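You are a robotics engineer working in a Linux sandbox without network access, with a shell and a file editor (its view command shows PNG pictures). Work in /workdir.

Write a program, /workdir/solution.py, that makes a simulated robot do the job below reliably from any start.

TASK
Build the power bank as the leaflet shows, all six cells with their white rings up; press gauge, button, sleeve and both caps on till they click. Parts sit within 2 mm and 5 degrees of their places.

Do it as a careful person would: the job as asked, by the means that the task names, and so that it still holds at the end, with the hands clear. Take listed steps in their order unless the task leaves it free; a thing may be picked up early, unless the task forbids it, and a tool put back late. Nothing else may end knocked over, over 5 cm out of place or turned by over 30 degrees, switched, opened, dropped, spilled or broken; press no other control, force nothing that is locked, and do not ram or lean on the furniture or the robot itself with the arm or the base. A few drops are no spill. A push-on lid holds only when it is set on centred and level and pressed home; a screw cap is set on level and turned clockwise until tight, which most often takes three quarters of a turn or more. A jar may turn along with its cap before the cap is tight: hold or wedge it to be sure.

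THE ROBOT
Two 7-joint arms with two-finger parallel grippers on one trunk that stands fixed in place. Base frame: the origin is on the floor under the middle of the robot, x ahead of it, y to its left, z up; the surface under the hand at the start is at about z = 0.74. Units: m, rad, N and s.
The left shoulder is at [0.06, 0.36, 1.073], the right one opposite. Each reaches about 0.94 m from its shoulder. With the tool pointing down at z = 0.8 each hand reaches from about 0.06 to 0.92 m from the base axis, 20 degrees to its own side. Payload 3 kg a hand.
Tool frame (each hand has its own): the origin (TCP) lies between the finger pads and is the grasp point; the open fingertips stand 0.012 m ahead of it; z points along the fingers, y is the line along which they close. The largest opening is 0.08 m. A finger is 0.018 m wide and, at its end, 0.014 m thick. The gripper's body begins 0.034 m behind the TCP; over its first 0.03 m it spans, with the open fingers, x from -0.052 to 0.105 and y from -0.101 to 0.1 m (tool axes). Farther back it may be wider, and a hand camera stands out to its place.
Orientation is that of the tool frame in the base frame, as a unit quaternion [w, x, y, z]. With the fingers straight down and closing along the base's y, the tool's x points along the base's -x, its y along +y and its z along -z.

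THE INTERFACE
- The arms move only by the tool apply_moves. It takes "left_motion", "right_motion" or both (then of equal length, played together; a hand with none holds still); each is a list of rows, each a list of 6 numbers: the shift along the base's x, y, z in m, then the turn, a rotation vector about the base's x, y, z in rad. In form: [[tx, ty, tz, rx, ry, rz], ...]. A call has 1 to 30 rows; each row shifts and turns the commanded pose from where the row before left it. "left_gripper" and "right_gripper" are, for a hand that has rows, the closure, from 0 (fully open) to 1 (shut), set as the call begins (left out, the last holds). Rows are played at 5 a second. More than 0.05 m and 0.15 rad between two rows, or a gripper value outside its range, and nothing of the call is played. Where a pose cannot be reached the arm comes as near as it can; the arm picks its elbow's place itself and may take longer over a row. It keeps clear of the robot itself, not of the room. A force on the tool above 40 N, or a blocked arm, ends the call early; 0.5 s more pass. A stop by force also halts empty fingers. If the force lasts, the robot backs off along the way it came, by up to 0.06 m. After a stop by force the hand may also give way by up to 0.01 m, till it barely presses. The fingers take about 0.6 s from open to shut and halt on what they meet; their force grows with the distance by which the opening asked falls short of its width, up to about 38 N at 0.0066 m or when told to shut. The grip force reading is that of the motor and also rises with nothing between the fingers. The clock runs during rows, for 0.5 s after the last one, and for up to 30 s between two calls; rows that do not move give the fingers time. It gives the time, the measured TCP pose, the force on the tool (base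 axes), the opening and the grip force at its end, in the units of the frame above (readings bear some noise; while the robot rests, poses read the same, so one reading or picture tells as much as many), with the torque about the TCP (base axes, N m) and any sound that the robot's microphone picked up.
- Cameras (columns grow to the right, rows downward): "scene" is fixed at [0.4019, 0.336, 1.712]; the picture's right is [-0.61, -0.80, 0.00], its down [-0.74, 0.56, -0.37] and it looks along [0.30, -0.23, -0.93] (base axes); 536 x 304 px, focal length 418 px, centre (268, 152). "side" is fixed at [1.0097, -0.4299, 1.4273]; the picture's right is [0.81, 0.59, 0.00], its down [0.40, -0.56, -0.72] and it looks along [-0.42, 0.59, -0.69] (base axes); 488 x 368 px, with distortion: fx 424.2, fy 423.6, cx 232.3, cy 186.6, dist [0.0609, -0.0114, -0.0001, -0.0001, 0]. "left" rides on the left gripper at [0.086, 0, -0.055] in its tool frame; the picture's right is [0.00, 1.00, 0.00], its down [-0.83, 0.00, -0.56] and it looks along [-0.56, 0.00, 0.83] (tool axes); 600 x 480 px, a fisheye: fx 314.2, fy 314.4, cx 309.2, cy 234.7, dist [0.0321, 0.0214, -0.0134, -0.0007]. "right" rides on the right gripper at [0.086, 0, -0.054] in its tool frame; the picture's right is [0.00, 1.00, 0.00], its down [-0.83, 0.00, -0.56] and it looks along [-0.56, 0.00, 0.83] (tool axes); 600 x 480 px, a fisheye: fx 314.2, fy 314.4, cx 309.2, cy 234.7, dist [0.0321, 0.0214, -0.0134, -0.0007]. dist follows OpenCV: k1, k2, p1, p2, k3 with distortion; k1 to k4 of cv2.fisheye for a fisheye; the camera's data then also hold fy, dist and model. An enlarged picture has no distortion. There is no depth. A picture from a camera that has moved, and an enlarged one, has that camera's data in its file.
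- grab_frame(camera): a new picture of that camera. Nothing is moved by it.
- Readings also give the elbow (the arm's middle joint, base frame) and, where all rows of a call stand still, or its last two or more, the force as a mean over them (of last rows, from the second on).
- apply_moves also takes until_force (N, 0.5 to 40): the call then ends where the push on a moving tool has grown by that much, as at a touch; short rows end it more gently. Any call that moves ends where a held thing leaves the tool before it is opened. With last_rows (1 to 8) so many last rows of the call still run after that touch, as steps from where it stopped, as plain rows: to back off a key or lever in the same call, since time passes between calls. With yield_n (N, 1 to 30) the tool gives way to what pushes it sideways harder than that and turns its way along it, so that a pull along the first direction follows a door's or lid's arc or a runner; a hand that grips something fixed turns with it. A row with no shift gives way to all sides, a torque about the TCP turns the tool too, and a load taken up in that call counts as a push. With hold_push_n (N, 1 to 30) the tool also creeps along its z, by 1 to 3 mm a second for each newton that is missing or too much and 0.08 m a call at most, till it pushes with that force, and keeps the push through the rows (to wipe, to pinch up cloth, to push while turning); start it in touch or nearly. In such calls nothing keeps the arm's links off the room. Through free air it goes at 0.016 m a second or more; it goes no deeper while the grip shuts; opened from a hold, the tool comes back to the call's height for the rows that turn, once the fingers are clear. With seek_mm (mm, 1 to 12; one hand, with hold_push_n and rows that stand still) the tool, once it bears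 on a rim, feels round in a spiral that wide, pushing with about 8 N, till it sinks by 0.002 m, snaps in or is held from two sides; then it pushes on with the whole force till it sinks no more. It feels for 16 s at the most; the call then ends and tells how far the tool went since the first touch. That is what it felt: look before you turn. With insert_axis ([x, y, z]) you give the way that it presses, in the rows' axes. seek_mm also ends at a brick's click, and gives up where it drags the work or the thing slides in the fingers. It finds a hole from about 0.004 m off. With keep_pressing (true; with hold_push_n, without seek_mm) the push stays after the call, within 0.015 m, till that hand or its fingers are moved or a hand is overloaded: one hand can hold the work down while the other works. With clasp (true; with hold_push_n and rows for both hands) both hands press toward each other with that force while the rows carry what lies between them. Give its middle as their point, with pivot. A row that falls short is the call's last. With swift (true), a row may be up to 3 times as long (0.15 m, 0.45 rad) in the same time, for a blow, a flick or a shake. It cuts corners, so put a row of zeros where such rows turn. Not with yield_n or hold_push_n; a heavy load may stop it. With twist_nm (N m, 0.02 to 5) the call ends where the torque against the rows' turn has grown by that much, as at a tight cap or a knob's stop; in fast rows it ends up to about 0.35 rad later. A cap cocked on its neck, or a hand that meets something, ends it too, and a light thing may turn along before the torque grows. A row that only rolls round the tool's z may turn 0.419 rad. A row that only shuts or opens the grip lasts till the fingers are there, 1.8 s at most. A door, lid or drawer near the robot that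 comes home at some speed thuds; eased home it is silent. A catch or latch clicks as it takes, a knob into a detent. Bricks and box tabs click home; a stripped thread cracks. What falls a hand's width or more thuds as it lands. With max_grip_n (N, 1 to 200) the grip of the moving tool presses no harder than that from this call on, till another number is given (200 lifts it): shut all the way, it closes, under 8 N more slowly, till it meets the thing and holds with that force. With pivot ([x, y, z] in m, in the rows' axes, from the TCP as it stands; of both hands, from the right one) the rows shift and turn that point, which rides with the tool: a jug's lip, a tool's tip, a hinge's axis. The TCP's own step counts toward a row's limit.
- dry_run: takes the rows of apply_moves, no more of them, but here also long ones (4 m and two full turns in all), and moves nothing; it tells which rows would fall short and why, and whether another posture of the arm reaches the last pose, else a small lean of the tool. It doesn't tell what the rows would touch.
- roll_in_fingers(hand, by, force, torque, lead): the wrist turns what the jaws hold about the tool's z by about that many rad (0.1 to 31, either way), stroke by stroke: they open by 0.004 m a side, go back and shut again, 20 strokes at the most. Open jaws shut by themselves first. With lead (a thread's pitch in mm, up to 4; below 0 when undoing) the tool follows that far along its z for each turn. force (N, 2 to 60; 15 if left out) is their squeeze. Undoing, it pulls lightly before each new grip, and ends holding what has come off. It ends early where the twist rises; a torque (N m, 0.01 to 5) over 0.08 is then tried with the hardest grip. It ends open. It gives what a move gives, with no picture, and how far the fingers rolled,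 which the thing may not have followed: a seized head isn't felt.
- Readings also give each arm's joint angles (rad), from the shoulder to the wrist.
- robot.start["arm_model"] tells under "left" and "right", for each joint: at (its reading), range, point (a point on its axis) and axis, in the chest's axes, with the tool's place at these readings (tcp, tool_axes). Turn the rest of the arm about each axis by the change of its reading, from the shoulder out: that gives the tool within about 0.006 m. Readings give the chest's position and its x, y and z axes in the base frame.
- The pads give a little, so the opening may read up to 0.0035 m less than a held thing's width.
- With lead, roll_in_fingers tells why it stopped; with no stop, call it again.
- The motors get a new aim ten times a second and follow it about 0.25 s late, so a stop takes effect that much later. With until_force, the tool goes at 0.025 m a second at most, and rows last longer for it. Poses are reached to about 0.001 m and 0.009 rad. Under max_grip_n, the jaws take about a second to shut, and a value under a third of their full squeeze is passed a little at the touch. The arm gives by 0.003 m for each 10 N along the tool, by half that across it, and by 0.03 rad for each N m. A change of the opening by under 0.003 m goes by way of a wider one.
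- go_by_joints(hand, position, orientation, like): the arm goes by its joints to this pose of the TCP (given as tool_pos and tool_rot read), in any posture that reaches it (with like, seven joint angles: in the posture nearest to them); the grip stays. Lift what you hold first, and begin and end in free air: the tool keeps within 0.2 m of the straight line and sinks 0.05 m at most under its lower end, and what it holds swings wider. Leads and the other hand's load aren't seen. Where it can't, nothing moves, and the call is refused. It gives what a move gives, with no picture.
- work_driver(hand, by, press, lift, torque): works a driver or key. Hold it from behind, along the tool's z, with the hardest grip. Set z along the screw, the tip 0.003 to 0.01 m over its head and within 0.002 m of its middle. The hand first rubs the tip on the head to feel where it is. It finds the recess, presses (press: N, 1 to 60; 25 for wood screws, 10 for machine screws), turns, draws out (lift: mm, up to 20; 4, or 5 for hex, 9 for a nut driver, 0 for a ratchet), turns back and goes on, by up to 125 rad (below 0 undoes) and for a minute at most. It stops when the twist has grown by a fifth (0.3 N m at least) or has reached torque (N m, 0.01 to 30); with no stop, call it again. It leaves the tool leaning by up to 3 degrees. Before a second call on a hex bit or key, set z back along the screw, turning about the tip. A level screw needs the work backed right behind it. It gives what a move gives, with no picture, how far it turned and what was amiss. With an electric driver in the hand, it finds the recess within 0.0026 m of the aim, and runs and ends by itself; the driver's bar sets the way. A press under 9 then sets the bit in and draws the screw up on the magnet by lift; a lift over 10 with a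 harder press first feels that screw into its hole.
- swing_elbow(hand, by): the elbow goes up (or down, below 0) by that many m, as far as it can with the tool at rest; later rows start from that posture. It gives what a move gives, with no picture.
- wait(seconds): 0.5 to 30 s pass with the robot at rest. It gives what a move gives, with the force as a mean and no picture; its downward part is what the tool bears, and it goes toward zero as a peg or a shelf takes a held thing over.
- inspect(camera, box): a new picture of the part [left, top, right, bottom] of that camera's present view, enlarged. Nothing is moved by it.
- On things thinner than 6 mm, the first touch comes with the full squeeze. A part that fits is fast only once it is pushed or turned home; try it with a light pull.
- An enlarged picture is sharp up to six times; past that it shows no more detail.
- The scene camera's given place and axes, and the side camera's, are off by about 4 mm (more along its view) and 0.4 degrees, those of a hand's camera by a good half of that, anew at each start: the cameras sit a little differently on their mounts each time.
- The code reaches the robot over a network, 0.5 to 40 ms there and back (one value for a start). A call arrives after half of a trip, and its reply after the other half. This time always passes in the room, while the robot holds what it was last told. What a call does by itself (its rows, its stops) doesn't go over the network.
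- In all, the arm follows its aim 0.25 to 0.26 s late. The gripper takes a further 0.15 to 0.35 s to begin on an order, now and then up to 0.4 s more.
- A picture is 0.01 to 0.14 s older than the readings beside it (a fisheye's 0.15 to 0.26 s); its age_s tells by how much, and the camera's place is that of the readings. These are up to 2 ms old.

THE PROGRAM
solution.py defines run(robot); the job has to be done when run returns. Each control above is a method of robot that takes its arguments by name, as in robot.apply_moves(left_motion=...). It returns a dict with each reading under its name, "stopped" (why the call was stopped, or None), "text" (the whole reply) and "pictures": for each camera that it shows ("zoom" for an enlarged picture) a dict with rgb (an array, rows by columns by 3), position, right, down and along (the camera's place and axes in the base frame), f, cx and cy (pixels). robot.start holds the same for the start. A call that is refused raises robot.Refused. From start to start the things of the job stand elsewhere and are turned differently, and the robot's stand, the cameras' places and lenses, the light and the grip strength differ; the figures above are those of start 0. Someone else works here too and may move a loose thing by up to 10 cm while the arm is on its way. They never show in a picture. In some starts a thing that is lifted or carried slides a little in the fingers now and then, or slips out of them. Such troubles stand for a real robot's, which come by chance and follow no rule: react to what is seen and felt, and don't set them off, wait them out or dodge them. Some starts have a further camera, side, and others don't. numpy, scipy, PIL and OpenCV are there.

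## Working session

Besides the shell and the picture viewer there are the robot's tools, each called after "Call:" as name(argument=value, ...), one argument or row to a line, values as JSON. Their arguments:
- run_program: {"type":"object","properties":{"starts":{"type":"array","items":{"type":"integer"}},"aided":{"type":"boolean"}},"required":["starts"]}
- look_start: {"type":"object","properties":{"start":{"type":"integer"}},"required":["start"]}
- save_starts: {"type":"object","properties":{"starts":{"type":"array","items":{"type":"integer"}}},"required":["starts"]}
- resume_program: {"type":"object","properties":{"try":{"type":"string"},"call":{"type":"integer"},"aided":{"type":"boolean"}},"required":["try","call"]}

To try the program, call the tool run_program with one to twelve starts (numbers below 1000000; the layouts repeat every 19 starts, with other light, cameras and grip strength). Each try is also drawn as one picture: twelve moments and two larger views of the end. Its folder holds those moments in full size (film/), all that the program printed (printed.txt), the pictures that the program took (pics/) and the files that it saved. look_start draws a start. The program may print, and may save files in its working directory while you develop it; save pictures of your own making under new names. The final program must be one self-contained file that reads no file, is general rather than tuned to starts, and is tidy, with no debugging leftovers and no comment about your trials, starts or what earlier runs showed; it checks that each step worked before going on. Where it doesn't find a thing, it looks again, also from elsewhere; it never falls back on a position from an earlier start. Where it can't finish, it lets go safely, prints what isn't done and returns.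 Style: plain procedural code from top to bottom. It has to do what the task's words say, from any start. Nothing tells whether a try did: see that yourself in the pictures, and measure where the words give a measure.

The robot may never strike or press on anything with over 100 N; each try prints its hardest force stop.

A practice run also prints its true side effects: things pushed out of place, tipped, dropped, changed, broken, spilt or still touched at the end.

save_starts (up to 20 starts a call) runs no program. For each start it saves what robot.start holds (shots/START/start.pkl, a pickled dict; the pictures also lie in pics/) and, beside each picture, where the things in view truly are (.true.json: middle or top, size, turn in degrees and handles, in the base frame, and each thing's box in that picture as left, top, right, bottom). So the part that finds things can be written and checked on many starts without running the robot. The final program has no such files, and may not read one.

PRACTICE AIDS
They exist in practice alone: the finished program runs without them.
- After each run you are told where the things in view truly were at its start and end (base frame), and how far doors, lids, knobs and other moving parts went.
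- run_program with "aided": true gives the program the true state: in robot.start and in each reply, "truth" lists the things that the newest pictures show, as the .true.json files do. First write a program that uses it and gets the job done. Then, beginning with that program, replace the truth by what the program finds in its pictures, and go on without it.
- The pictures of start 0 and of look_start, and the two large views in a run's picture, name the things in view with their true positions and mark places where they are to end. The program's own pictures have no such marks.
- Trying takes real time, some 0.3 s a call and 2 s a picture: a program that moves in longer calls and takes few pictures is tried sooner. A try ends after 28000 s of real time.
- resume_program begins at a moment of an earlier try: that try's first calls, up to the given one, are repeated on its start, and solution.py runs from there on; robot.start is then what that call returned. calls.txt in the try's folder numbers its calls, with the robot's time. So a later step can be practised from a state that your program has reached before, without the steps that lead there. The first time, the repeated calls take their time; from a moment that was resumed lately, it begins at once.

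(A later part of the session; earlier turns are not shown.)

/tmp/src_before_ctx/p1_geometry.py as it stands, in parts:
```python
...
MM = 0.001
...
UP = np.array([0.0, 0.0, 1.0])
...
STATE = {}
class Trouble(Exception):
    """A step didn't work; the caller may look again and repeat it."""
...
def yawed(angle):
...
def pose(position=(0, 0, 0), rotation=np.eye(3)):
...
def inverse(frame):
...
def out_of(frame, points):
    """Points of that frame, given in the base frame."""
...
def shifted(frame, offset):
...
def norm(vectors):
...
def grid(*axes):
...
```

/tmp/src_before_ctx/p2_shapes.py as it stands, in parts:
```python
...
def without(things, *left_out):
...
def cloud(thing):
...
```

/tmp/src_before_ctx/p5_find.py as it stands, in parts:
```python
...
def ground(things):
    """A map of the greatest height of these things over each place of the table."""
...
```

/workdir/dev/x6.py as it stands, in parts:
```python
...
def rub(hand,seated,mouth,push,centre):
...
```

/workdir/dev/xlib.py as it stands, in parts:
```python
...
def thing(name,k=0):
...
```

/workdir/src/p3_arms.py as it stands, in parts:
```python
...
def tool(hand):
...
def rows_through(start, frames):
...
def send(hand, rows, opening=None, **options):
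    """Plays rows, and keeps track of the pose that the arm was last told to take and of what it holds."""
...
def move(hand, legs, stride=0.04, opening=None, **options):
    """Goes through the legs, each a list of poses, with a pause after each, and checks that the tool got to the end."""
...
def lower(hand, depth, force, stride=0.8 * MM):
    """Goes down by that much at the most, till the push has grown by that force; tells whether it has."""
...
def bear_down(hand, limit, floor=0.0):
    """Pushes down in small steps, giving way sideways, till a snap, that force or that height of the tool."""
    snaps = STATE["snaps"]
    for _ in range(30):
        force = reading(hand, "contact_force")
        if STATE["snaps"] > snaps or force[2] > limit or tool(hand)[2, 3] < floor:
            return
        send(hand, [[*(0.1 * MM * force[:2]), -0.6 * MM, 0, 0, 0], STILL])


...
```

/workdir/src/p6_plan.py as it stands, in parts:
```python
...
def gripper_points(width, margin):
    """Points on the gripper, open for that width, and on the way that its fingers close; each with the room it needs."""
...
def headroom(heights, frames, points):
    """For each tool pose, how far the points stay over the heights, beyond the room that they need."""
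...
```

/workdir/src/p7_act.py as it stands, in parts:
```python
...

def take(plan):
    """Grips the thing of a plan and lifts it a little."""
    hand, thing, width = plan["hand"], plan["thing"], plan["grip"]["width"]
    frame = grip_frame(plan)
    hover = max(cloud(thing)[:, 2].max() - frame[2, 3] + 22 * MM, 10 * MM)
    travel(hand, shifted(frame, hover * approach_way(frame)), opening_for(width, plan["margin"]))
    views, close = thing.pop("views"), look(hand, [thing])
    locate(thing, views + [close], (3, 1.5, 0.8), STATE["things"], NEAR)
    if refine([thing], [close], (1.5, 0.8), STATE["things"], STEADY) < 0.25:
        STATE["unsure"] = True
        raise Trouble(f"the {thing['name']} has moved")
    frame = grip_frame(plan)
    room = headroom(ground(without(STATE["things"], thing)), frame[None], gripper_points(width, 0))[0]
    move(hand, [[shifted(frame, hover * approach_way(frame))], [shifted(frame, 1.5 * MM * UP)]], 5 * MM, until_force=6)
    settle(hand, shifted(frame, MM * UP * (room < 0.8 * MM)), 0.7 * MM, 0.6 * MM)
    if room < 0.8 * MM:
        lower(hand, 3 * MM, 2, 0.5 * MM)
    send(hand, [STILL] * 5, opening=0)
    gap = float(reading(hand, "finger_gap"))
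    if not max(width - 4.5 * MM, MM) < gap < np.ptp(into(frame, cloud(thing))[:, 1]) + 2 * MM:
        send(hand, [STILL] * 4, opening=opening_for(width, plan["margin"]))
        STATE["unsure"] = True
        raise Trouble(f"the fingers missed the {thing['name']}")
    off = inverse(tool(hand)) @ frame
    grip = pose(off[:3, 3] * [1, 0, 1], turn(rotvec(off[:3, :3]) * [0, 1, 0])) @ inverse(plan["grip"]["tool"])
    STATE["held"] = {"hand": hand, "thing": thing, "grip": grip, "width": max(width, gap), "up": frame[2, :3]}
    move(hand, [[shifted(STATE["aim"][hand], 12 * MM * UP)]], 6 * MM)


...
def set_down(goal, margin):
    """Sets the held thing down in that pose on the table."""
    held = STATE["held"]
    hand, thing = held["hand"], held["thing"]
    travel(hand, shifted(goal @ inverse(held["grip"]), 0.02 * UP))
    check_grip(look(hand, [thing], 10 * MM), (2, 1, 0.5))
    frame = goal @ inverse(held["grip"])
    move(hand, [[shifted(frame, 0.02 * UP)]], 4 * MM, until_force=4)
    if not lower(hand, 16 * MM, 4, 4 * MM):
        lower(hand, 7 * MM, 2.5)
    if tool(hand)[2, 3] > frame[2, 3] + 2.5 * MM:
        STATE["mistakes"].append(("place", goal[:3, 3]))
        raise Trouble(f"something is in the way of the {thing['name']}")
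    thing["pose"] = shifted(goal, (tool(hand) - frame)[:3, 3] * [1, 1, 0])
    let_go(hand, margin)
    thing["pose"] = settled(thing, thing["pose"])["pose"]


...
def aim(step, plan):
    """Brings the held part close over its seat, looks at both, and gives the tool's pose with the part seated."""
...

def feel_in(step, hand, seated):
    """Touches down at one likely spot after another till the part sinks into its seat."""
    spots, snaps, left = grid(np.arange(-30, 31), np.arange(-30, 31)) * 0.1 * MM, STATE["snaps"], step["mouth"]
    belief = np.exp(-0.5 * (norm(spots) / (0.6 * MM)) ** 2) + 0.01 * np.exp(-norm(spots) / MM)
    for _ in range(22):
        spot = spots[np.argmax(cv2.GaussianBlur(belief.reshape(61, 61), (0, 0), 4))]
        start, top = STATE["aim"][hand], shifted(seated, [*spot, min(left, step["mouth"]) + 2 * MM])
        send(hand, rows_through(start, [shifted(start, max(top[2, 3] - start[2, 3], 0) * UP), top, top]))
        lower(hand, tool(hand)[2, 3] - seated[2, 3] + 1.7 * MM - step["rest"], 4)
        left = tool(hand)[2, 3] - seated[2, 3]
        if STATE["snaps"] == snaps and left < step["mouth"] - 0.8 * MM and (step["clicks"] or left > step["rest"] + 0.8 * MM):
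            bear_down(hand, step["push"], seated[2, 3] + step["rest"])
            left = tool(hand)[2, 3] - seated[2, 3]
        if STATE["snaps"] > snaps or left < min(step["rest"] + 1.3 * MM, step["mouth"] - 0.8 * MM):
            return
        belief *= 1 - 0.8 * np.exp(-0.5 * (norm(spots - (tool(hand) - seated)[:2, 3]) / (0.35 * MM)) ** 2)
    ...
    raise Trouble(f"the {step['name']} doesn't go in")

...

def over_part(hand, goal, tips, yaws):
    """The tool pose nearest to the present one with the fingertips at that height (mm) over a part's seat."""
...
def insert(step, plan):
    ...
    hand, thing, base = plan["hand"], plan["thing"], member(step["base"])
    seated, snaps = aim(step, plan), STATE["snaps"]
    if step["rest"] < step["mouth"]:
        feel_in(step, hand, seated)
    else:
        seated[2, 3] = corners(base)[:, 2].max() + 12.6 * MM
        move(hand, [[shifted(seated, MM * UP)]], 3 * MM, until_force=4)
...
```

```bash
cd /workdir && python3 - <<'E'
def sub(f,a,b,n=1):
    s=open(f).read(); assert s.count(a)>=1,(f,a); open(f,'w').write(s.replace(a,b) if n==0 else s.replace(a,b,n))
p7,p8='src/p7_act.py','src/p8_run.py'
s=open(p7).read()
a=s.index('def feel_in('); b=s.index('def over_part(')
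s=s[:a]+'''def rub(step, hand, seated):
    """Slides the part lightly over its seat in a widening spiral, turning it a little to and fro, till it sinks."""
    frames = [pose(seated[:3, 3] + yawed(25 * share)[0] * share * 2.4 * MM, yawed(0.012 * np.sin(0.9 * number)) @ seated[:3, :3])
              for number, share in enumerate(np.sqrt(np.arange(72) / 72))]
    for first in range(0, len(frames), 6):
        if tool(hand)[2, 3] > seated[2, 3] + step["mouth"] - 0.8 * MM:
            send(hand, np.array(rows_through(tool(hand), frames[first:first + 6])) * [1, 1, 0, 0, 0, 1], hold_push_n=2)
            STATE["aim"][hand] = tool(hand)


def feel_in(step, hand, seated):
    """Touches down at a few likely spots, and rubs round at the last; tells whether the part has sunk into its seat."""
    spots, snaps, left = grid(np.arange(-30, 31), np.arange(-30, 31)) * 0.1 * MM, STATE["snaps"], step["mouth"]
    belief = np.exp(-0.5 * (norm(spots) / (0.6 * MM)) ** 2)
    for attempt in range(4):
        spot = spots[np.argmax(cv2.GaussianBlur(belief.reshape(61, 61), (0, 0), 4))]
        start, top = STATE["aim"][hand], shifted(seated, [*spot, min(left, step["mouth"]) + 2 * MM])
        send(hand, rows_through(start, [shifted(start, max(top[2, 3] - start[2, 3], 0) * UP), top, top]))
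        lower(hand, tool(hand)[2, 3] - seated[2, 3] + 1.7 * MM - step["rest"], 4)
        if attempt == 3 and STATE["snaps"] == snaps and tool(hand)[2, 3] < seated[2, 3] + step["mouth"] + 2.5 * MM:
            rub(step, hand, seated)
        left = tool(hand)[2, 3] - seated[2, 3]
        if STATE["snaps"] == snaps and left < step["mouth"] - 0.8 * MM and (step["clicks"] or left > step["rest"] + 0.8 * MM):
            bear_down(hand, step["push"], seated[2, 3] + step["rest"])
            left = tool(hand)[2, 3] - seated[2, 3]
        if STATE["snaps"] > snaps or left < min(step["rest"] + 1.3 * MM, step["mouth"] - 0.8 * MM):
            for each in STATE["stack"] if attempt == 3 else []:
                each["pose"] = shifted(each["pose"], (tool(hand) - seated)[:3, 3] * [0.7, 0.7, 0])
            return True
        belief *= 1 - 0.8 * np.exp(-0.5 * (norm(spots - (tool(hand) - seated)[:2, 3]) / (0.35 * MM)) ** 2)
    move(hand, [[shifted(tool(hand), (step["clear"] + 7 * MM - left) * UP)]], 5 * MM)
    return False


'''+s[b:]
open(p7,'w').write(s)
sub(p7,'''    seated, snaps = aim(step, plan), STATE["snaps"]
    if step["rest"] < step["mouth"]:
        feel_in(step, hand, seated)
    else:
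        seated[2, 3]''','''    snaps = STATE["snaps"]
    if step["rest"] < step["mouth"]:
        if not any(feel_in(step, hand, aim(step, plan)) for _ in range(3)):
            raise Trouble(f"the {thing['name']} doesn't go in")
    else:
        seated = aim(step, plan)
        seated[2, 3]''')
sub(p7,'''    room = headroom(ground(without(STATE["things"], thing)), frame[None], gripper_points(width, 0))[0]
''','''    shallow = headroom(ground(without(STATE["things"], thing)), frame[None], gripper_points(width, 0))[0] < 0.8 * MM \\
        or thing["shape"]["height"] < 2 * MM and tips_below(frame, width, thing) < MM
''')
sub(p7,'MM * UP * (room < 0.8 * MM))','shallow * MM * UP)')
sub(p7,'    if room < 0.8 * MM:\n','    if shallow:\n')
sub(p7,'def take(plan):','''def tips_below(frame, width, thing):
    """How far the fingertips reach down past the lowest point of the thing."""
    return cloud(thing)[:, 2].min() - out_of(frame, gripper_points(width, 0)[:, :3])[:, 2].min()


def take(plan):''')
sub(p7,'''    frame = goal @ inverse(held["grip"])
    move(hand, [[shifted(frame, 0.02 * UP)]], 4 * MM, until_force=4)''','''    frame = goal @ inverse(held["grip"])
    frame[2, 3] += max(tips_below(frame, held["width"], dict(thing, pose=goal)), 0)
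    move(hand, [[shifted(frame, 0.02 * UP)]], 4 * MM, until_force=4)''')
E
for s in 43 46 49; do echo == $s; grep -n "40 N\|limit of\|force on the tool rose\|above" runs/024_start$s/moves.txt | cut -c1-260; done; grep -h "stopped" runs/024_start4*/moves.txt | sed 's/.*stopped in row [0-9]* ([a-z]* hand): //' | cut -c1-50 | sort | uniq -c
```

```text
== 43
98: 189  332.6 l settle<take 2 (744.20 46.30 757.30) yaw -179.77 tilt 0.23 F [-0.1  0.3  1. ] gap 50.5/0 q0.6 stops so far: 1, the hardest at 40 N | stopped in row 2 (left hand): the force on the tool passed its limit at 40 N (the readings are from after the s
99: 190  334.5 l take 5 (744.20 46.00 757.30) yaw -179.77 tilt 0.23 F [ 0.3 -0.5 -0.1] gap 42.4/41 q0.6 stops so far: 1, the hardest at 40 N
100: 191  336.0 l move<take 5 (744.10 46.00 769.20) yaw -179.77 tilt 0.23 F [-0.6  0.   0.7] gap 42.4/41 q0.6 stops so far: 1, the hardest at 40 N
101: 192  337.3 l move<travel<go_over<aim 3 (744.70 46.30 789.50) yaw -179.77 tilt 0.23 F [-0.7 -0.5 -0.2] gap 42.4/41 q0.6 stops so far: 1, the hardest at 40 N
102: 193  343.8 l move<travel<go_over<aim 30 (657.50 177.90 789.80) yaw 25.29 tilt 0.16 F [ 1.1 -0.4 -0.2] gap 42.4/41 q1.1 stops so far: 1, the hardest at 40 N
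103: 194  346.7 l move<travel<go_over<aim 12 (642.90 200.30 879.60) yaw 60.10 tilt 0.23 F [ 0.5  0.9 -1. ] gap 42.4/41 q1.3 stops so far: 1, the hardest at 40 N
104: 197  349.7 l move<travel<aim<insert 10 (617.40 157.90 776.60) yaw 60.10 tilt 0.11 F [ 0.5 -1.5 -0.6] gap 42.4/41 q1.2 stops so far: 1, the hardest at 40 N
105: 198  351.0 l move<travel<aim<insert 4 (617.40 158.20 770.50) yaw 60.10 tilt 0.11 F [-0.6 -0.1 -0.4] gap 42.4/41 q1.2 stops so far: 1, the hardest at 40 N
106: 199  352.1 l move<aim<insert 3 (617.50 158.10 769.50) yaw 60.10 tilt 0.11 F [ 0.8  0.  -0.4] gap 42.4/41 q1.2 stops so far: 1, the hardest at 40 N
107: 201  353.8 l move<insert 4 (617.30 158.00 763.80) yaw 60.10 tilt 0.11 F [-1.4  0.1 -0.6] gap 42.4/41 q1.2 stops so far: 1, the hardest at 40 N
108: 202  354.7 l settle<insert 2 (617.60 158.30 762.80) yaw 59.75 tilt 0.47 F [-0.2  0.1  0. ] gap 42.4/41 q1.2 stops so far: 1, the hardest at 40 N
109: 203  355.6 l settle<insert 2 (618.20 157.20 762.80) yaw 59.75 tilt 0.47 F [ 0.5  0.2 -0.7] gap 42.4/41 q1.2 stops so far: 1, the hardest at 40 N
110: 204  356.5 l settle<insert 2 (617.50 158.10 762.70) yaw 59.75 tilt 0.47 F [-0.4  0.2  0.9] gap 42.4/41 q1.2 stops so far: 1, the hardest at 40 N
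111: 205  357.4 l settle<insert 2 (617.50 158.20 762.60) yaw 59.75 tilt 0.47 F [-0.1  0.4 -0.5] gap 42.4/41 q1.2 stops so far: 1, the hardest at 40 N
112: 206  358.4 l settle<insert 2 (617.30 157.60 762.70) yaw 60.10 tilt 0.26 F [-0.6  0.1 -0.5] gap 42.4/41 q1.2 stops so far: 1, the hardest at 40 N
113: 207  360.1 l let_go<insert 5 (617.30 157.60 762.70) yaw 60.10 tilt 0.26 F [-0.2  0.2 -0.7] gap 56.5/0 q1.2 stops so far: 1, the hardest at 40 N
114: 208  361.4 l move<let_go<insert 4 (617.20 157.60 773.30) yaw 60.10 tilt 0.26 F [-0.6  0.8  1.1] gap 56.5/0 q1.2 stops so far: 1, the hardest at 40 N
115: 210  362.6 l move<travel<go_over<sits_right 3 (617.40 158.20 777.80) yaw 60.10 tilt 0.26 F [-0.9  0.7 -0.5] gap 56.5/0 q1.2 stops so far: 1, the hardest at 40 N
116: 211  364.6 l move<travel<go_over<sits_right 7 (641.60 200.30 878.00) yaw 60.10 tilt 0.26 F [ 0.1  0.7 -0.2] gap 56.5/0 q1.3 stops so far: 1, the hardest at 40 N
117: 213  367.3 l move<travel<square_up<insert 7 (617.10 156.00 774.70) yaw 60.10 tilt 0.26 F [ 0.1  0.6 -0.6] gap 54.3/0 q1.2 stops so far: 1, the hardest at 40 N
118: 214  368.8 l move<square_up<insert 5 (616.70 156.30 763.60) yaw 60.10 tilt 0.36 F [-0.5  0.1 -0.4] gap 54.3/0 q1.2 stops so far: 1, the hardest at 40 N
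119: 215  369.7 l settle<square_up<insert 2 (617.40 156.50 762.50) yaw 59.59 tilt 0.26 F [-0.1  0.2 -0.2] gap 54.3/0 q1.2 stops so far: 1, the hardest at 40 N
120: 216  370.6 l settle<square_up<insert 2 (616.90 156.30 762.50) yaw 60.10 tilt 0.41 F [ 0.3  0.2 -0.6] gap 54.3/0 q1.2 stops so far: 1, the hardest at 40 N
121: 217  371.6 l settle<square_up<insert 2 (617.40 156.70 762.20) yaw 59.75 tilt 0.11 F [-0.2 -0.5 -0.4] gap 54.3/0 q1.2 stops so far: 1, the hardest at 40 N
122: 218  372.5 l settle<square_up<insert 2 (616.30 156.60 762.60) yaw 59.75 tilt 0.11 F [ 0.7  0.  -0.9] gap 54.3/0 q1.2 stops so far: 1, the hardest at 40 N
123: 219  373.4 l settle<square_up<insert 2 (617.40 156.90 762.50) yaw 60.26 tilt 0.11 F [1.1 0.4 0.5] gap 54.3/0 q1.2 stops so far: 1, the hardest at 40 N
124: 220  374.3 l settle<square_up<insert 2 (617.40 156.30 762.40) yaw 59.90 tilt 0.23 F [0.1 0.1 0.5] gap 54.3/0 q1.2 stops so far: 1, the hardest at 40 N
125: 221  375.2 l settle<square_up<insert 2 (616.60 156.80 762.40) yaw 59.90 tilt 0.23 F [-0.1  0.3 -0.5] gap 54.3/0 q1.2 stops so far: 1, the hardest at 40 N
126: 222  376.1 l settle<square_up<insert 2 (616.70 156.80 762.50) yaw 59.90 tilt 0.34 F [ 0.5  0.7 -0.1] gap 54.3/0 q1.2 stops so far: 1, the hardest at 40 N
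127: 223  378.0 l square_up<insert 5 (616.70 156.80 762.50) yaw 59.90 tilt 0.34 F [-0.8 -0.6  0.5] gap 42.1/0 q1.2 stops so far: 1, the hardest at 40 N
128: 224  379.9 l square_up<insert 5 (616.40 156.60 761.30) yaw 59.90 tilt 0.34 F [-0.3  0.4 -0.2] gap 54.3/0 q1.2 stops so far: 1, the hardest at 40 N
129: 225  381.2 l move<square_up<insert 4 (616.50 156.70 777.40) yaw 59.84 tilt 0.23 F [-0.1  0.2 -0.7] gap 54.3/0 q1.2 stops so far: 1, the hardest at 40 N
130: 226  385.4 l move<travel<square_up<insert 18 (616.40 156.90 774.40) yaw -30.13 tilt 0.11 F [-0.1  1.1 -0.9] gap 75.6/0 q1.1 stops so far: 1, the hardest at 40 N
131: 227  386.9 l move<square_up<insert 5 (616.80 156.40 762.90) yaw -30.13 tilt 0.00 F [-0.2  0.1  0.4] gap 75.6/0 q1.0 stops so far: 1, the hardest at 40 N
132: 228  387.8 l settle<square_up<insert 2 (616.70 156.30 763.00) yaw -30.13 tilt 0.00 F [-0.6  0.5  0.1] gap 75.6/0 q1.0 stops so far: 1, the hardest at 40 N
133: 229  388.7 l settle<square_up<insert 2 (617.80 156.70 762.00) yaw -30.13 tilt 0.11 F [ 0.3  0.7 -0.4] gap 75.6/0 q1.0 stops so far: 1, the hardest at 40 N
134: 230  389.6 l settle<square_up<insert 2 (616.70 156.50 762.10) yaw -30.13 tilt 0.00 F [-0.2  0.1  0.6] gap 75.6/0 q1.0 stops so far: 1, the hardest at 40 N
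135: 231  390.6 l settle<square_up<insert 2 (616.90 156.30 763.30) yaw -30.13 tilt 0.11 F [0.1 0.4 0.8] gap 75.6/0 q1.0 stops so far: 1, the hardest at 40 N
136: 232  391.5 l settle<square_up<insert 2 (616.10 157.50 762.00) yaw -30.13 tilt 0.49 F [-0.7  0.6  1.3] gap 75.6/0 q1.0 stops so far: 1, the hardest at 40 N
137: 233  392.4 l settle<square_up<insert 2 (616.80 156.20 762.30) yaw -30.13 tilt 0.00 F [-0.4  0.   0.2] gap 75.6/0 q1.0 stops so far: 1, the hardest at 40 N
138: 234  393.3 l settle<square_up<insert 2 (617.60 156.80 763.10) yaw -30.02 tilt 0.00 F [-0.3  0.4  0.1] gap 75.6/0 q1.0 stops so far: 1, the hardest at 40 N
139: 235  394.2 l settle<square_up<insert 2 (617.20 156.60 762.60) yaw -30.13 tilt 0.11 F [-1.  -0.5  0.7] gap 75.6/0 q1.0 stops so far: 1, the hardest at 40 N
140: 236  395.1 l settle<square_up<insert 2 (617.20 156.50 762.70) yaw -30.13 tilt 0.11 F [ 0.5 -0.9 -0.1] gap 75.6/0 q1.0 stops so far: 1, the hardest at 40 N
141: 237  396.0 l settle<square_up<insert 2 (617.20 156.50 762.70) yaw -30.13 tilt 0.11 F [-0.5  0.3 -0.1] gap 75.6/0 q1.0 stops so far: 1, the hardest at 40 N
142: 238  396.9 l settle<square_up<insert 2 (617.20 156.60 762.70) yaw -30.13 tilt 0.00 F [0.4 0.8 0.3] gap 75.6/0 q1.0 stops so far: 1, the hardest at 40 N
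143: 239  397.8 l settle<square_up<insert 2 (616.30 156.20 761.60) yaw -30.13 tilt 0.49 F [ 0.1 -0.3  0.4] gap 75.6/0 q1.0 stops so far: 1, the hardest at 40 N
144: 240  398.8 l settle<square_up<insert 2 (616.40 156.40 762.30) yaw -30.13 tilt 0.00 F [-1.1  0.9 -0.5] gap 75.6/0 q1.0 stops so far: 1, the hardest at 40 N
145: 241  399.7 l settle<square_up<insert 2 (616.40 156.40 762.20) yaw -30.13 tilt 0.11 F [-0.8 -0.6  0.3] gap 75.6/0 q1.0 stops so far: 1, the hardest at 40 N
146: 242  401.6 l square_up<insert 5 (616.40 156.40 762.30) yaw -30.13 tilt 0.00 F [-0.5  0.5  0.8] gap 63.5/0 q1.0 stops so far: 1, the hardest at 40 N
147: 243  403.5 l square_up<insert 5 (616.40 156.40 762.30) yaw -30.13 tilt 0.00 F [0.4 0.  0.2] gap 75.4/0 q1.0 stops so far: 1, the hardest at 40 N
148: 244  404.8 l move<square_up<insert 4 (616.50 156.50 777.30) yaw -30.02 tilt 0.00 F [ 0.1 -0.5  0.3] gap 75.4/0 q1.1 stops so far: 1, the hardest at 40 N
149: 246  406.1 l move<travel<go_over<sits_right 3 (616.50 156.50 789.60) yaw -30.13 tilt 0.00 F [ 0.5  0.5 -1. ] gap 75.4/0 q1.1 stops so far: 1, the hardest at 40 N
150: 247  408.0 l move<travel<go_over<sits_right 7 (659.40 131.40 875.30) yaw -30.13 tilt 0.00 F [ 0.1 -0.3  0. ] gap 75.4/0 q1.1 stops so far: 1, the hardest at 40 N
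151: 251  411.5 l move<travel<go_over 10 (784.60 310.20 878.00) yaw -50.93 tilt 0.26 F [ 0.6 -1.  -0.7] gap 56.4/0 q0.7 stops so far: 1, the hardest at 40 N
152: 255  413.9 l move<travel<take 7 (755.30 347.90 779.20) yaw -50.93 tilt 0.26 F [-0.5 -0.1 -0.5] gap 56.4/0 q0.7 stops so far: 1, the hardest at 40 N
153: 257  416.3 l move<take 7 (755.20 348.50 765.10) yaw -50.93 tilt 0.26 F [ 0.9  0.7 -0.1] gap 56.4/0 q0.8 stops so far: 1, the hardest at 40 N
154: 258  417.2 l settle<take 2 (754.20 348.70 763.90) yaw -51.18 tilt 0.11 F [-0.8  0.3  0.5] gap 56.4/0 q0.7 stops so far: 1, the hardest at 40 N
155: 259  419.1 l take 5 (754.30 348.50 763.40) yaw -51.18 tilt 0.00 F [-0.8  0.   0.6] gap 43.3/41 q0.7 stops so far: 1, the hardest at 40 N
156: 260  420.6 l move<take 5 (753.90 348.80 775.50) yaw -51.18 tilt 0.00 F [ 0.   0.1 -0.5] gap 43.3/41 q0.7 stops so far: 1, the hardest at 40 N
157: 261  421.9 l move<travel<go_over<aim 3 (754.70 349.40 790.80) yaw -51.18 tilt 0.00 F [ 0.4  0.5 -1.1] gap 43.3/41 q0.7 stops so far: 1, the hardest at 40 N
158: 262  427.0 l move<travel<go_over<aim 23 (642.00 198.30 879.70) yaw 59.75 tilt 0.11 F [ 0.5  0.4 -0.1] gap 43.3/41 q1.3 stops so far: 1, the hardest at 40 N
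159: 265  430.0 l move<travel<aim<insert 9 (617.20 157.60 782.10) yaw 60.26 tilt 0.16 F [ 0.2  0.2 -0.4] gap 43.3/41 q1.2 stops so far: 1, the hardest at 40 N
160: 266  431.3 l move<travel<aim<insert 4 (617.20 157.40 774.70) yaw 60.26 tilt 0.16 F [ 0.8 -0.3  0.4] gap 43.3/41 q1.2 stops so far: 1, the hardest at 40 N
161: 267  432.4 l move<aim<insert 3 (617.20 157.40 774.70) yaw 60.26 tilt 0.16 F [ 0.1 -0.2  0.1] gap 43.3/41 q1.2 stops so far: 1, the hardest at 40 N
162: 269  433.9 l feel_in<insert 3 (617.00 157.60 769.10) yaw 60.26 tilt 0.16 F [ 0.  -0.4 -0.6] gap 43.3/41 q1.2 stops so far: 1, the hardest at 40 N
163: 270  435.7 l lower<feel_in<insert 13 (617.10 157.80 767.80) yaw 60.26 tilt 0.16 F [-0.4 -0.3  1. ] gap 43.3/41 q1.2 stops so far: 1, the hardest at 40 N | stopped in row 6 (left hand): the force on the tool changed by as much as was asked; the commanded p
164: 271  436.8 l feel_in<insert 3 (616.40 157.80 769.00) yaw 59.84 tilt 0.11 F [ 0.  -0.4  0.4] gap 43.3/41 q1.2 stops so far: 1, the hardest at 40 N
165: 272  438.4 l lower<feel_in<insert 13 (616.60 157.50 767.90) yaw 59.84 tilt 0.11 F [-0.4  0.8  0.8] gap 43.3/41 q1.2 stops so far: 1, the hardest at 40 N | stopped in row 6 (left hand): the force on the tool changed by as much as was asked; the commanded p
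166: 273  439.6 l feel_in<insert 3 (616.70 157.10 769.00) yaw 59.84 tilt 0.11 F [ 1.  -0.3  0.1] gap 43.3/41 q1.2 stops so far: 1, the hardest at 40 N
167: 274  441.4 l lower<feel_in<insert 13 (617.20 156.90 767.80) yaw 59.84 tilt 0.11 F [-0.2  0.6  0. ] gap 43.3/41 q1.2 stops so far: 1, the hardest at 40 N | stopped in row 6 (left hand): the force on the tool changed by as much as was asked; the commanded p
168: 275  442.5 l feel_in<insert 3 (617.00 157.10 769.20) yaw 59.84 tilt 0.11 F [ 0.4 -0.4  0.1] gap 43.3/41 q1.2 stops so far: 1, the hardest at 40 N
169: 276  445.3 l lower<feel_in<insert 13 (617.50 157.10 763.20) yaw 59.84 tilt 0.11 F [-0.1  0.4  0.3] gap 43.3/40 q1.2 stops so far: 1, the hardest at 40 N | stopped in row 12 (left hand): the force on the tool changed by as much as was asked; the commanded 
170: 277  447.3 l let_go<insert 5 (617.50 157.10 763.20) yaw 59.84 tilt 0.11 F [-0.3  0.3 -0.9] gap 56.2/0 q1.2 stops so far: 1, the hardest at 40 N
171: 278  448.6 l move<let_go<insert 4 (617.20 157.00 778.40) yaw 59.84 tilt 0.11 F [-0.1  0.3 -0.3] gap 56.2/0 q1.2 stops so far: 1, the hardest at 40 N
172: 280  449.8 l move<travel<go_over<sits_right 3 (617.30 157.10 783.20) yaw 59.84 tilt 0.11 F [ 0.1  0.4 -0.3] gap 56.2/0 q1.2 stops so far: 1, the hardest at 40 N
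173: 281  451.8 l move<travel<go_over<sits_right 7 (643.00 198.50 878.60) yaw 59.84 tilt 0.11 F [0.  0.4 0.1] gap 56.2/0 q1.3 stops so far: 1, the hardest at 40 N
174: 285  458.1 l move<travel<go_over 18 (743.30 -23.20 901.00) yaw -30.49 tilt 0.23 F [-0.5  0.5 -0.6] gap 30.3/0 q0.9 stops so far: 1, the hardest at 40 N
175: 289  461.2 l move<travel<take 7 (700.50 3.00 832.10) yaw -33.35 tilt 0.26 F [0.7 0.1 0. ] gap 30.3/0 q1.0 stops so far: 1, the hardest at 40 N
176: 291  463.8 l move<take 9 (699.90 2.70 807.40) yaw -33.94 tilt 0.23 F [-0.2 -0.6  0.2] gap 30.3/0 q1.0 stops so far: 1, the hardest at 40 N
177: 292  464.7 l settle<take 2 (699.90 2.70 806.60) yaw -33.94 tilt 0.23 F [ 0.7 -0.3 -0.5] gap 30.3/0 q1.0 stops so far: 1, the hardest at 40 N
178: 293  465.6 l settle<take 2 (700.10 2.60 805.40) yaw -33.35 tilt 0.41 F [ 1.1  0.  -0.1] gap 30.3/0 q1.0 stops so far: 1, the hardest at 40 N
179: 294  467.5 l take 5 (700.20 2.70 805.50) yaw -33.35 tilt 0.41 F [-0.3  0.1  0.1] gap 17.1/41 q1.0 stops so far: 1, the hardest at 40 N
180: 295  469.0 l move<take 5 (700.70 2.20 817.60) yaw -33.35 tilt 0.41 F [-0.2  0.6 -0.3] gap 17.1/41 q1.0 stops so far: 1, the hardest at 40 N
181: 296  470.3 l move<travel<go_over<aim 3 (700.40 2.30 831.60) yaw -33.35 tilt 0.41 F [-1.1 -0.3 -0.5] gap 17.1/41 q1.0 stops so far: 1, the hardest at 40 N
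182: 297  473.4 l move<travel<go_over<aim 13 (660.60 131.00 879.00) yaw -30.27 tilt 0.26 F [-0.2 -0.1  0.6] gap 17.1/41 q1.1 stops so far: 1, the hardest at 40 N
183: 300  475.8 l move<travel<aim<insert 6 (626.90 151.20 830.10) yaw -30.27 tilt 0.26 F [-1.1  0.6 -1.5] gap 17.1/41 q1.1 stops so far: 1, the hardest at 40 N
184: 301  477.1 l move<travel<aim<insert 4 (627.10 151.20 824.00) yaw -30.27 tilt 0.32 F [-0.7  0.3 -0.6] gap 17.1/41 q1.1 stops so far: 1, the hardest at 40 N
185: 302  478.2 l move<aim<insert 3 (627.00 151.10 824.10) yaw -30.27 tilt 0.32 F [ 0.   0.2 -0.7] gap 17.1/41 q1.1 stops so far: 1, the hardest at 40 N
186: 304  479.8 l feel_in<insert 3 (626.90 151.20 819.40) yaw -30.27 tilt 0.32 F [-0.2 -0.2  0. ] gap 17.1/41 q1.1 stops so far: 1, the hardest at 40 N
187: 305  484.1 l lower<feel_in<insert 20 (627.30 151.00 807.20) yaw -30.27 tilt 0.26 F [-0.2 -0.1 -0.1] gap 17.1/41 q1.1 stops so far: 1, the hardest at 40 N | stopped in row 19 (left hand): the force on the tool changed by as much as was asked; the commanded
188: 306  486.0 l let_go<insert 5 (627.30 150.90 807.20) yaw -30.27 tilt 0.32 F [ 0.3 -0.4 -0.2] gap 24.1/0 q1.1 stops so far: 1, the hardest at 40 N
189: 307  487.5 l move<let_go<insert 5 (627.20 151.30 833.40) yaw -30.27 tilt 0.26 F [ 0.6 -0.2 -0.2] gap 24.1/0 q1.1 stops so far: 1, the hardest at 40 N
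190: 309  488.7 l move<travel<go_over<sits_right 3 (627.20 151.20 837.60) yaw -30.27 tilt 0.26 F [-0.5  0.1  0.4] gap 24.1/0 q1.1 stops so far: 1, the hardest at 40 N
< truncated lines 95-673 >
... stops so far: 1, the hardest at 40 N
700:1035 1479.7 l bear_down<press_home<insert 2 (676.00 160.50 841.10) yaw -118.51 tilt 1.15 F [-0.6  0.  12.3] gap 0.0/0 q0.3 stops so far: 1, the hardest at 40 N
701:1036 1480.6 l bear_down<press_home<insert 2 (675.70 160.50 841.00) yaw -118.51 tilt 1.31 F [-0.1 -0.5 14.7] gap 0.0/1 q0.3 stops so far: 1, the hardest at 40 N
702:1037 1481.5 l bear_down<press_home<insert 2 (675.70 160.50 841.00) yaw -118.51 tilt 1.31 F [ 0.  -0.1 15.2] gap 0.0/0 q0.3 stops so far: 1, the hardest at 40 N
703:1038 1482.4 l bear_down<press_home<insert 2 (676.10 160.70 840.90) yaw -118.51 tilt 1.22 F [-0.5  0.6 14.1] gap 0.0/0 q0.3 stops so far: 1, the hardest at 40 N
704:1039 1484.0 l move<press_home<insert 5 (673.20 160.00 858.50) yaw -118.51 tilt 0.47 F [ 0.2  0.5 -0.4] gap 0.0/0 q0.3 stops so far: 1, the hardest at 40 N
705:1040 1485.1 l move<press_home<insert 3 (673.10 160.10 862.10) yaw -118.51 tilt 0.36 F [ 0.  -0.3  0.7] gap 0.0/0 q0.3 stops so far: 1, the hardest at 40 N
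706:1042 1487.2 l move<travel<go_over<sits_right 7 (667.80 104.90 957.80) yaw -118.51 tilt 0.36 F [-0.3  0.6  0.6] gap 40.1/0 q0.4 stops so far: 1, the hardest at 40 N
707:1043 1488.3 l move<travel<go_over<sits_right 3 (666.30 106.50 953.50) yaw -118.51 tilt 0.36 F [-0.1  0.4 -0.6] gap 40.1/0 q0.4 stops so far: 1, the hardest at 40 N
708:1045 1491.9 l move<travel<press_home<insert 7 (693.50 150.00 852.90) yaw -119.49 tilt 0.26 F [ 0.3 -0.1  0.1] gap 0.0/30 q0.3 stops so far: 1, the hardest at 40 N
709:1046 1494.5 l lower<press_home<insert 14 (694.50 150.90 841.80) yaw -119.49 tilt 0.26 F [0.3 0.  0.4] gap 0.0/30 q0.3 stops so far: 1, the hardest at 40 N | stopped in row 11 (left hand): the force on the tool changed by as much as was asked; the commanded
710:1047 1495.4 l bear_down<press_home<insert 2 (694.50 150.90 841.70) yaw -119.59 tilt 0.26 F [0.  1.1 2.1] gap 0.0/30 q0.3 stops so far: 1, the hardest at 40 N
711:1048 1496.3 l bear_down<press_home<insert 2 (694.60 150.80 841.40) yaw -119.49 tilt 0.26 F [-0.2 -0.1  3.6] gap 0.0/30 q0.3 stops so far: 1, the hardest at 40 N
712:1049 1497.3 l bear_down<press_home<insert 2 (694.60 150.80 841.40) yaw -119.49 tilt 0.26 F [-0.9  0.8  5.1] gap 0.0/30 q0.3 stops so far: 1, the hardest at 40 N
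713:1050 1498.2 l bear_down<press_home<insert 2 (694.30 150.80 841.30) yaw -119.59 tilt 0.36 F [ 1.2 -0.3  5.9] gap 0.0/30 q0.3 stops so far: 1, the hardest at 40 N
714:1051 1499.1 l bear_down<press_home<insert 2 (694.30 150.80 841.30) yaw -119.59 tilt 0.36 F [-0.1  0.6  4.8] gap 0.0/30 q0.3 stops so far: 1, the hardest at 40 N
715:1052 1500.0 l bear_down<press_home<insert 2 (694.10 150.80 841.30) yaw -119.59 tilt 0.36 F [ 0.9 -0.7  8.7] gap 0.0/30 q0.3 stops so far: 1, the hardest at 40 N
716:1053 1501.0 l bear_down<press_home<insert 2 (694.60 150.60 841.20) yaw -119.49 tilt 0.26 F [-1.2  0.4  9. ] gap 0.0/30 q0.3 stops so far: 1, the hardest at 40 N
717:1054 1501.9 l bear_down<press_home<insert 2 (694.40 150.40 841.20) yaw -119.59 tilt 0.36 F [-0.4  0.6  8.5] gap 0.0/30 q0.3 stops so far: 1, the hardest at 40 N
718:1055 1502.8 l bear_down<press_home<insert 2 (694.40 150.20 841.10) yaw -119.59 tilt 0.36 F [-0.4 -0.4 10.6] gap 0.0/30 q0.3 stops so far: 1, the hardest at 40 N
719:1056 1503.7 l bear_down<press_home<insert 2 (694.40 150.20 841.00) yaw -119.59 tilt 0.36 F [-0.7  0.1 10.3] gap 0.0/30 q0.3 stops so far: 1, the hardest at 40 N
720:1057 1504.6 l bear_down<press_home<insert 2 (694.50 150.10 840.90) yaw -119.59 tilt 0.47 F [-2.3  0.6 12.9] gap 0.0/31 q0.3 stops so far: 1, the hardest at 40 N
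721:1058 1505.5 l bear_down<press_home<insert 2 (694.20 150.20 841.00) yaw -119.59 tilt 0.46 F [ 0.7  0.6 12.7] gap 0.0/30 q0.3 stops so far: 1, the hardest at 40 N
722:1059 1506.5 l bear_down<press_home<insert 2 (694.30 150.60 840.90) yaw -119.59 tilt 0.34 F [ 0.4 -0.6 12.4] gap 0.0/30 q0.3 stops so far: 1, the hardest at 40 N
723:1060 1507.4 l bear_down<press_home<insert 2 (694.30 150.70 840.80) yaw -119.59 tilt 0.46 F [-0.2  0.6 12.8] gap 0.0/30 q0.3 stops so far: 1, the hardest at 40 N
724:1061 1508.3 l bear_down<press_home<insert 2 (694.40 151.10 840.40) yaw -119.59 tilt 0.36 F [-0.5  0.2 14.4] gap 0.0/30 q0.3 stops so far: 1, the hardest at 40 N
725:1062 1509.2 l bear_down<press_home<insert 2 (694.40 151.00 840.50) yaw -119.59 tilt 0.36 F [-0.7 -0.5 13.8] gap 0.0/30 q0.3 stops so far: 1, the hardest at 40 N
726:1063 1510.1 l bear_down<press_home<insert 2 (695.40 150.90 839.70) yaw -119.59 tilt 0.34 F [-2.1 -0.4 18.4] gap 0.0/30 q0.3 stops so far: 1, the hardest at 40 N
727:1064 1511.1 l bear_down<press_home<insert 2 (695.40 150.60 839.70) yaw -119.49 tilt 0.47 F [-1.6  0.3 18.6] gap 0.0/30 q0.3 stops so far: 1, the hardest at 40 N
728:1065 1512.0 l bear_down<press_home<insert 2 (695.50 150.50 839.70) yaw -119.49 tilt 0.46 F [-1.3  2.2 20. ] gap 0.0/30 q0.3 stops so far: 1, the hardest at 40 N
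729:1066 1512.9 l bear_down<press_home<insert 2 (695.40 150.60 839.70) yaw -119.49 tilt 0.58 F [-0.5  0.6 21.5] gap 0.0/31 q0.3 stops so far: 1, the hardest at 40 N
730:1067 1514.4 l move<press_home<insert 5 (692.50 150.20 857.40) yaw -119.49 tilt 0.26 F [-0.4 -0.3  0.3] gap 0.0/30 q0.3 stops so far: 1, the hardest at 40 N
731:1068 1515.5 l move<press_home<insert 3 (695.80 148.90 860.30) yaw -119.49 tilt 0.26 F [ 0.1 -0.5 -0.1] gap 0.0/31 q0.3 stops so far: 1, the hardest at 40 N
732:1069 1519.8 l move<travel<press_home<insert 18 (697.00 148.20 852.80) yaw 150.68 tilt 0.23 F [ 0.  -0.5 -0.3] gap 35.1/0 q0.6 stops so far: 1, the hardest at 40 N
733:1070 1522.5 l lower<press_home<insert 14 (697.80 149.00 840.00) yaw 150.68 tilt 0.16 F [-0.2  0.2  0.3] gap 35.1/0 q0.6 stops so far: 1, the hardest at 40 N | stopped in row 11 (left hand): the force on the tool changed by as much as was asked; the command
734:1071 1523.4 l bear_down<press_home<insert 2 (697.90 149.00 840.00) yaw 150.57 tilt 0.23 F [-0.1  0.6  0.9] gap 35.1/0 q0.6 stops so far: 1, the hardest at 40 N
735:1072 1524.3 l bear_down<press_home<insert 2 (697.30 149.30 840.00) yaw 150.68 tilt 0.16 F [0.2 0.2 1.8] gap 35.1/0 q0.6 stops so far: 1, the hardest at 40 N
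736:1073 1525.3 l bear_down<press_home<insert 2 (697.30 149.20 840.00) yaw 150.68 tilt 0.16 F [-0.1  0.3  2.6] gap 35.1/0 q0.6 stops so far: 1, the hardest at 40 N
737:1074 1526.2 l bear_down<press_home<insert 2 (697.40 149.20 839.90) yaw 150.68 tilt 0.16 F [-0.7  0.2  4.2] gap 35.1/0 q0.6 stops so far: 1, the hardest at 40 N
738:1075 1527.1 l bear_down<press_home<insert 2 (697.60 148.80 839.90) yaw 150.68 tilt 0.23 F [-0.6  0.9  9.1] gap 35.1/0 q0.6 stops so far: 1, the hardest at 40 N
739:1076 1528.0 l bear_down<press_home<insert 2 (697.50 149.00 839.80) yaw 150.68 tilt 0.36 F [0.  1.2 7.4] gap 35.1/0 q0.6 stops so far: 1, the hardest at 40 N
740:1077 1528.9 l bear_down<press_home<insert 2 (697.50 149.00 839.80) yaw 150.68 tilt 0.32 F [0.  0.7 9.8] gap 35.1/0 q0.6 stops so far: 1, the hardest at 40 N
741:1078 1529.9 l bear_down<press_home<insert 2 (697.50 149.00 839.80) yaw 150.68 tilt 0.41 F [0.  0.5 9.4] gap 35.1/0 q0.6 stops so far: 1, the hardest at 40 N
742:1079 1530.8 l bear_down<press_home<insert 2 (697.60 148.90 839.80) yaw 150.68 tilt 0.41 F [-0.8  0.4 11.5] gap 35.1/0 q0.6 stops so far: 1, the hardest at 40 N
743:1080 1531.7 l bear_down<press_home<insert 2 (697.60 148.90 839.80) yaw 150.57 tilt 0.41 F [-0.9 -0.1 11.7] gap 35.1/0 q0.6 stops so far: 1, the hardest at 40 N
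744:1081 1532.6 l bear_down<press_home<insert 2 (697.80 148.70 839.70) yaw 150.57 tilt 0.41 F [-1.6  0.2 13.9] gap 35.1/0 q0.6 stops so far: 1, the hardest at 40 N
745:1082 1533.5 l bear_down<press_home<insert 2 (698.10 148.90 839.70) yaw 150.57 tilt 0.49 F [-1.7  0.4 15.8] gap 35.1/0 q0.6 stops so far: 1, the hardest at 40 N
746:1083 1534.5 l bear_down<press_home<insert 2 (698.30 148.90 839.70) yaw 150.57 tilt 0.41 F [-1.6  0.9 15.2] gap 35.1/0 q0.6 stops so far: 1, the hardest at 40 N
747:1084 1535.4 l bear_down<press_home<insert 2 (698.30 148.80 839.70) yaw 150.57 tilt 0.51 F [ 0.5  0.3 17.3] gap 35.1/0 q0.6 stops so far: 1, the hardest at 40 N
748:1085 1536.3 l bear_down<press_home<insert 2 (698.30 148.80 839.70) yaw 150.57 tilt 0.51 F [-0.3 -0.3 16.6] gap 35.1/0 q0.6 stops so far: 1, the hardest at 40 N
749:1086 1537.2 l bear_down<press_home<insert 2 (698.30 148.80 839.70) yaw 150.57 tilt 0.51 F [ 0.   0.7 17.1] gap 35.1/0 q0.6 stops so far: 1, the hardest at 40 N
750:1087 1538.2 l bear_down<press_home<insert 2 (698.30 149.00 839.60) yaw 150.57 tilt 0.51 F [-0.8  0.3 18.6] gap 35.1/0 q0.6 stops so far: 1, the hardest at 40 N
751:1088 1539.1 l bear_down<press_home<insert 2 (698.40 148.80 839.60) yaw 150.57 tilt 0.51 F [-1.4  0.4 20. ] gap 35.1/0 q0.6 stops so far: 1, the hardest at 40 N
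752:1089 1540.0 l bear_down<press_home<insert 2 (698.30 148.80 839.60) yaw 150.57 tilt 0.62 F [ 0.3  0.2 20.3] gap 35.1/0 q0.6 stops so far: 1, the hardest at 40 N
753:1090 1540.9 l bear_down<press_home<insert 2 (698.20 148.60 839.70) yaw 150.68 tilt 0.73 F [ 0.8  0.4 21. ] gap 35.1/0 q0.6 stops so far: 1, the hardest at 40 N
754:1091 1541.8 l bear_down<press_home<insert 2 (698.10 148.70 839.60) yaw 150.68 tilt 0.73 F [ 0.9  1.1 22.8] gap 35.1/0 q0.6 stops so far: 1, the hardest at 40 N
755:1092 1543.3 l move<press_home<insert 5 (694.20 150.90 855.00) yaw 150.68 tilt 0.11 F [-0.2 -0.6  0.4] gap 35.1/0 q0.6 stops so far: 1, the hardest at 40 N
756:1093 1550.0 l move<travel<press_home<insert 30 (680.30 158.00 854.30) yaw -6.19 tilt 0.36 F [-0.3 -0.3 -0.3] gap 0.0/30 q0.3 stops so far: 1, the hardest at 40 N
757:1094 1553.3 l move<travel<press_home<insert 14 (674.70 161.30 854.50) yaw 61.18 tilt 0.26 F [ 0.2  0.5 -0.2] gap 0.0/30 q0.5 stops so far: 1, the hardest at 40 N
758:1095 1556.1 l lower<press_home<insert 14 (675.50 161.60 841.90) yaw 61.18 tilt 0.23 F [0.3 0.2 1.1] gap 0.0/30 q0.5 stops so far: 1, the hardest at 40 N | stopped in row 12 (left hand): the force on the tool changed by as much as was asked; the commanded p
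759:1096 1557.0 l bear_down<press_home<insert 2 (675.40 160.90 841.60) yaw 61.18 tilt 0.23 F [0.7 0.6 2.6] gap 0.0/31 q0.5 stops so far: 1, the hardest at 40 N
760:1097 1558.0 l bear_down<press_home<insert 2 (675.40 160.90 841.50) yaw 61.18 tilt 0.23 F [-0.5  1.4  2.8] gap 0.0/30 q0.5 stops so far: 1, the hardest at 40 N
761:1098 1558.9 l bear_down<press_home<insert 2 (675.00 161.20 841.20) yaw 61.18 tilt 0.36 F [0.5 0.8 4.4] gap 0.0/30 q0.5 stops so far: 1, the hardest at 40 N
762:1099 1559.8 l bear_down<press_home<insert 2 (674.90 161.20 841.20) yaw 61.18 tilt 0.36 F [0.3 0.2 4.5] gap 0.0/30 q0.5 stops so far: 1, the hardest at 40 N
763:1100 1560.7 l bear_down<press_home<insert 2 (675.20 161.00 841.10) yaw 61.18 tilt 0.36 F [-0.8  1.2  6.4] gap 0.0/30 q0.5 stops so far: 1, the hardest at 40 N
764:1101 1561.6 l bear_down<press_home<insert 2 (675.00 161.50 841.00) yaw 61.18 tilt 0.36 F [-0.2 -0.5  6.5] gap 0.0/30 q0.5 stops so far: 1, the hardest at 40 N
765:1102 1562.6 l bear_down<press_home<insert 2 (675.40 161.30 840.90) yaw 61.18 tilt 0.36 F [-2.1  1.2  7.7] gap 0.0/30 q0.5 stops so far: 1, the hardest at 40 N
766:1103 1563.5 l bear_down<press_home<insert 2 (675.20 161.70 840.70) yaw 61.18 tilt 0.36 F [0.5 0.9 9. ] gap 0.0/30 q0.5 stops so far: 1, the hardest at 40 N
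767:1104 1564.4 l bear_down<press_home<insert 2 (675.20 161.80 840.60) yaw 61.18 tilt 0.36 F [-1.1  1.1  9.3] gap 0.0/30 q0.5 stops so far: 1, the hardest at 40 N
768:1105 1565.3 l bear_down<press_home<insert 2 (675.20 161.90 840.40) yaw 61.18 tilt 0.41 F [-1.1  1.2 11.6] gap 0.0/30 q0.5 stops so far: 1, the hardest at 40 N
769:1106 1566.2 l bear_down<press_home<insert 2 (675.20 161.70 840.40) yaw 61.18 tilt 0.57 F [-0.2  0.6 11.4] gap 0.0/30 q0.5 stops so far: 1, the hardest at 40 N
770:1107 1567.2 l bear_down<press_home<insert 2 (674.70 161.30 840.40) yaw 61.18 tilt 0.65 F [ 0.  -0.6 13.4] gap 0.0/30 q0.5 stops so far: 1, the hardest at 40 N
771:1108 1568.1 l bear_down<press_home<insert 2 (675.10 161.30 840.10) yaw 61.18 tilt 0.65 F [-1.2 -0.2 16.8] gap 0.0/31 q0.5 stops so far: 1, the hardest at 40 N
772:1109 1568.7 l bear_down<press_home<insert 2 (675.30 161.70 841.30) yaw 61.08 tilt 0.73 F [-1.5  0.5  5.8] gap 0.0/0 q0.5 stops so far: 2, the hardest at 40 N | stopped in row 1 (left hand): the force on the tool passed its limit at 40 N (the readings are f
773:1110 1569.6 l bear_down<press_home<insert 2 (675.20 161.50 841.10) yaw 61.08 tilt 0.83 F [-1.5  1.6  6. ] gap 0.0/0 q0.5 stops so far: 2, the hardest at 40 N
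774:1111 1570.5 l bear_down<press_home<insert 2 (675.20 162.20 841.00) yaw 61.08 tilt 0.83 F [-1.9  1.2  5.1] gap 0.0/0 q0.5 stops so far: 2, the hardest at 40 N
775:1112 1571.5 l bear_down<press_home<insert 2 (675.10 161.40 841.00) yaw 61.08 tilt 0.81 F [-0.3 -0.1  5.2] gap 0.0/0 q0.5 stops so far: 2, the hardest at 40 N
776:1113 1572.4 l bear_down<press_home<insert 2 (675.20 161.40 840.90) yaw 61.08 tilt 0.83 F [-0.8  1.4  7.9] gap 0.0/0 q0.5 stops so far: 2, the hardest at 40 N
777:1114 1573.3 l bear_down<press_home<insert 2 (675.50 161.30 840.80) yaw 61.08 tilt 0.90 F [-1.9  1.4  8.8] gap 0.0/0 q0.5 stops so far: 2, the hardest at 40 N
778:1115 1574.2 l bear_down<press_home<insert 2 (675.40 161.60 840.80) yaw 61.08 tilt 0.99 F [-0.3  0.5  8.4] gap 0.0/0 q0.5 stops so far: 2, the hardest at 40 N
779:1116 1575.1 l bear_down<press_home<insert 2 (675.30 161.60 840.80) yaw 61.08 tilt 1.06 F [ 0.4  1.4 11. ] gap 0.0/0 q0.5 stops so far: 2, the hardest at 40 N
780:1117 1576.0 l bear_down<press_home<insert 2 (675.30 161.60 840.80) yaw 61.08 tilt 1.06 F [-0.4  1.3  8.4] gap 0.0/0 q0.5 stops so far: 2, the hardest at 40 N
781:1118 1577.0 l bear_down<press_home<insert 2 (675.60 161.70 840.70) yaw 61.08 tilt 1.06 F [-0.3  2.1  9.5] gap 0.0/0 q0.5 stops so far: 2, the hardest at 40 N
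782:1119 1577.9 l bear_down<press_home<insert 2 (675.20 161.90 840.70) yaw 61.18 tilt 1.06 F [-3.4 -0.5 21.1] gap 0.0/0 q0.5 stops so far: 2, the hardest at 40 N
783:1120 1579.4 l move<press_home<insert 5 (675.00 159.80 860.20) yaw 61.08 tilt 0.00 F [-0.3 -0.5 -0.1] gap 0.0/0 q0.5 stops so far: 2, the hardest at 40 N
784:1122 1581.5 l move<travel<go_over<sits_right 7 (725.70 187.80 954.50) yaw 61.08 tilt 0.00 F [ 0.9 -0.4 -0.7] gap 39.9/0 q0.5 stops so far: 2, the hardest at 40 N
785:1124 1586.6 l move<travel<go_home<clear_hands 15 (399.10 449.60 1023.40) yaw 0.23 tilt 0.00 F [-0.4  0.6 -0.6] gap 39.9/0 q0.5 stops so far: 2, the hardest at 40 N
786:1125 1587.8 l move<travel<go_home<clear_hands 3 (401.20 450.20 1019.40) yaw 0.23 tilt 0.00 F [-0.5 -0.1  0.1] gap 39.9/0 q0.5 stops so far: 2, the hardest at 40 N
    275 the force on the tool changed by as much as was as
      5 the force on the tool passed its limit at 40 N (th
      1 the force on the tool passed its limit at 44 N (th
      4 the held thing left the tool; the commanded pose i
```

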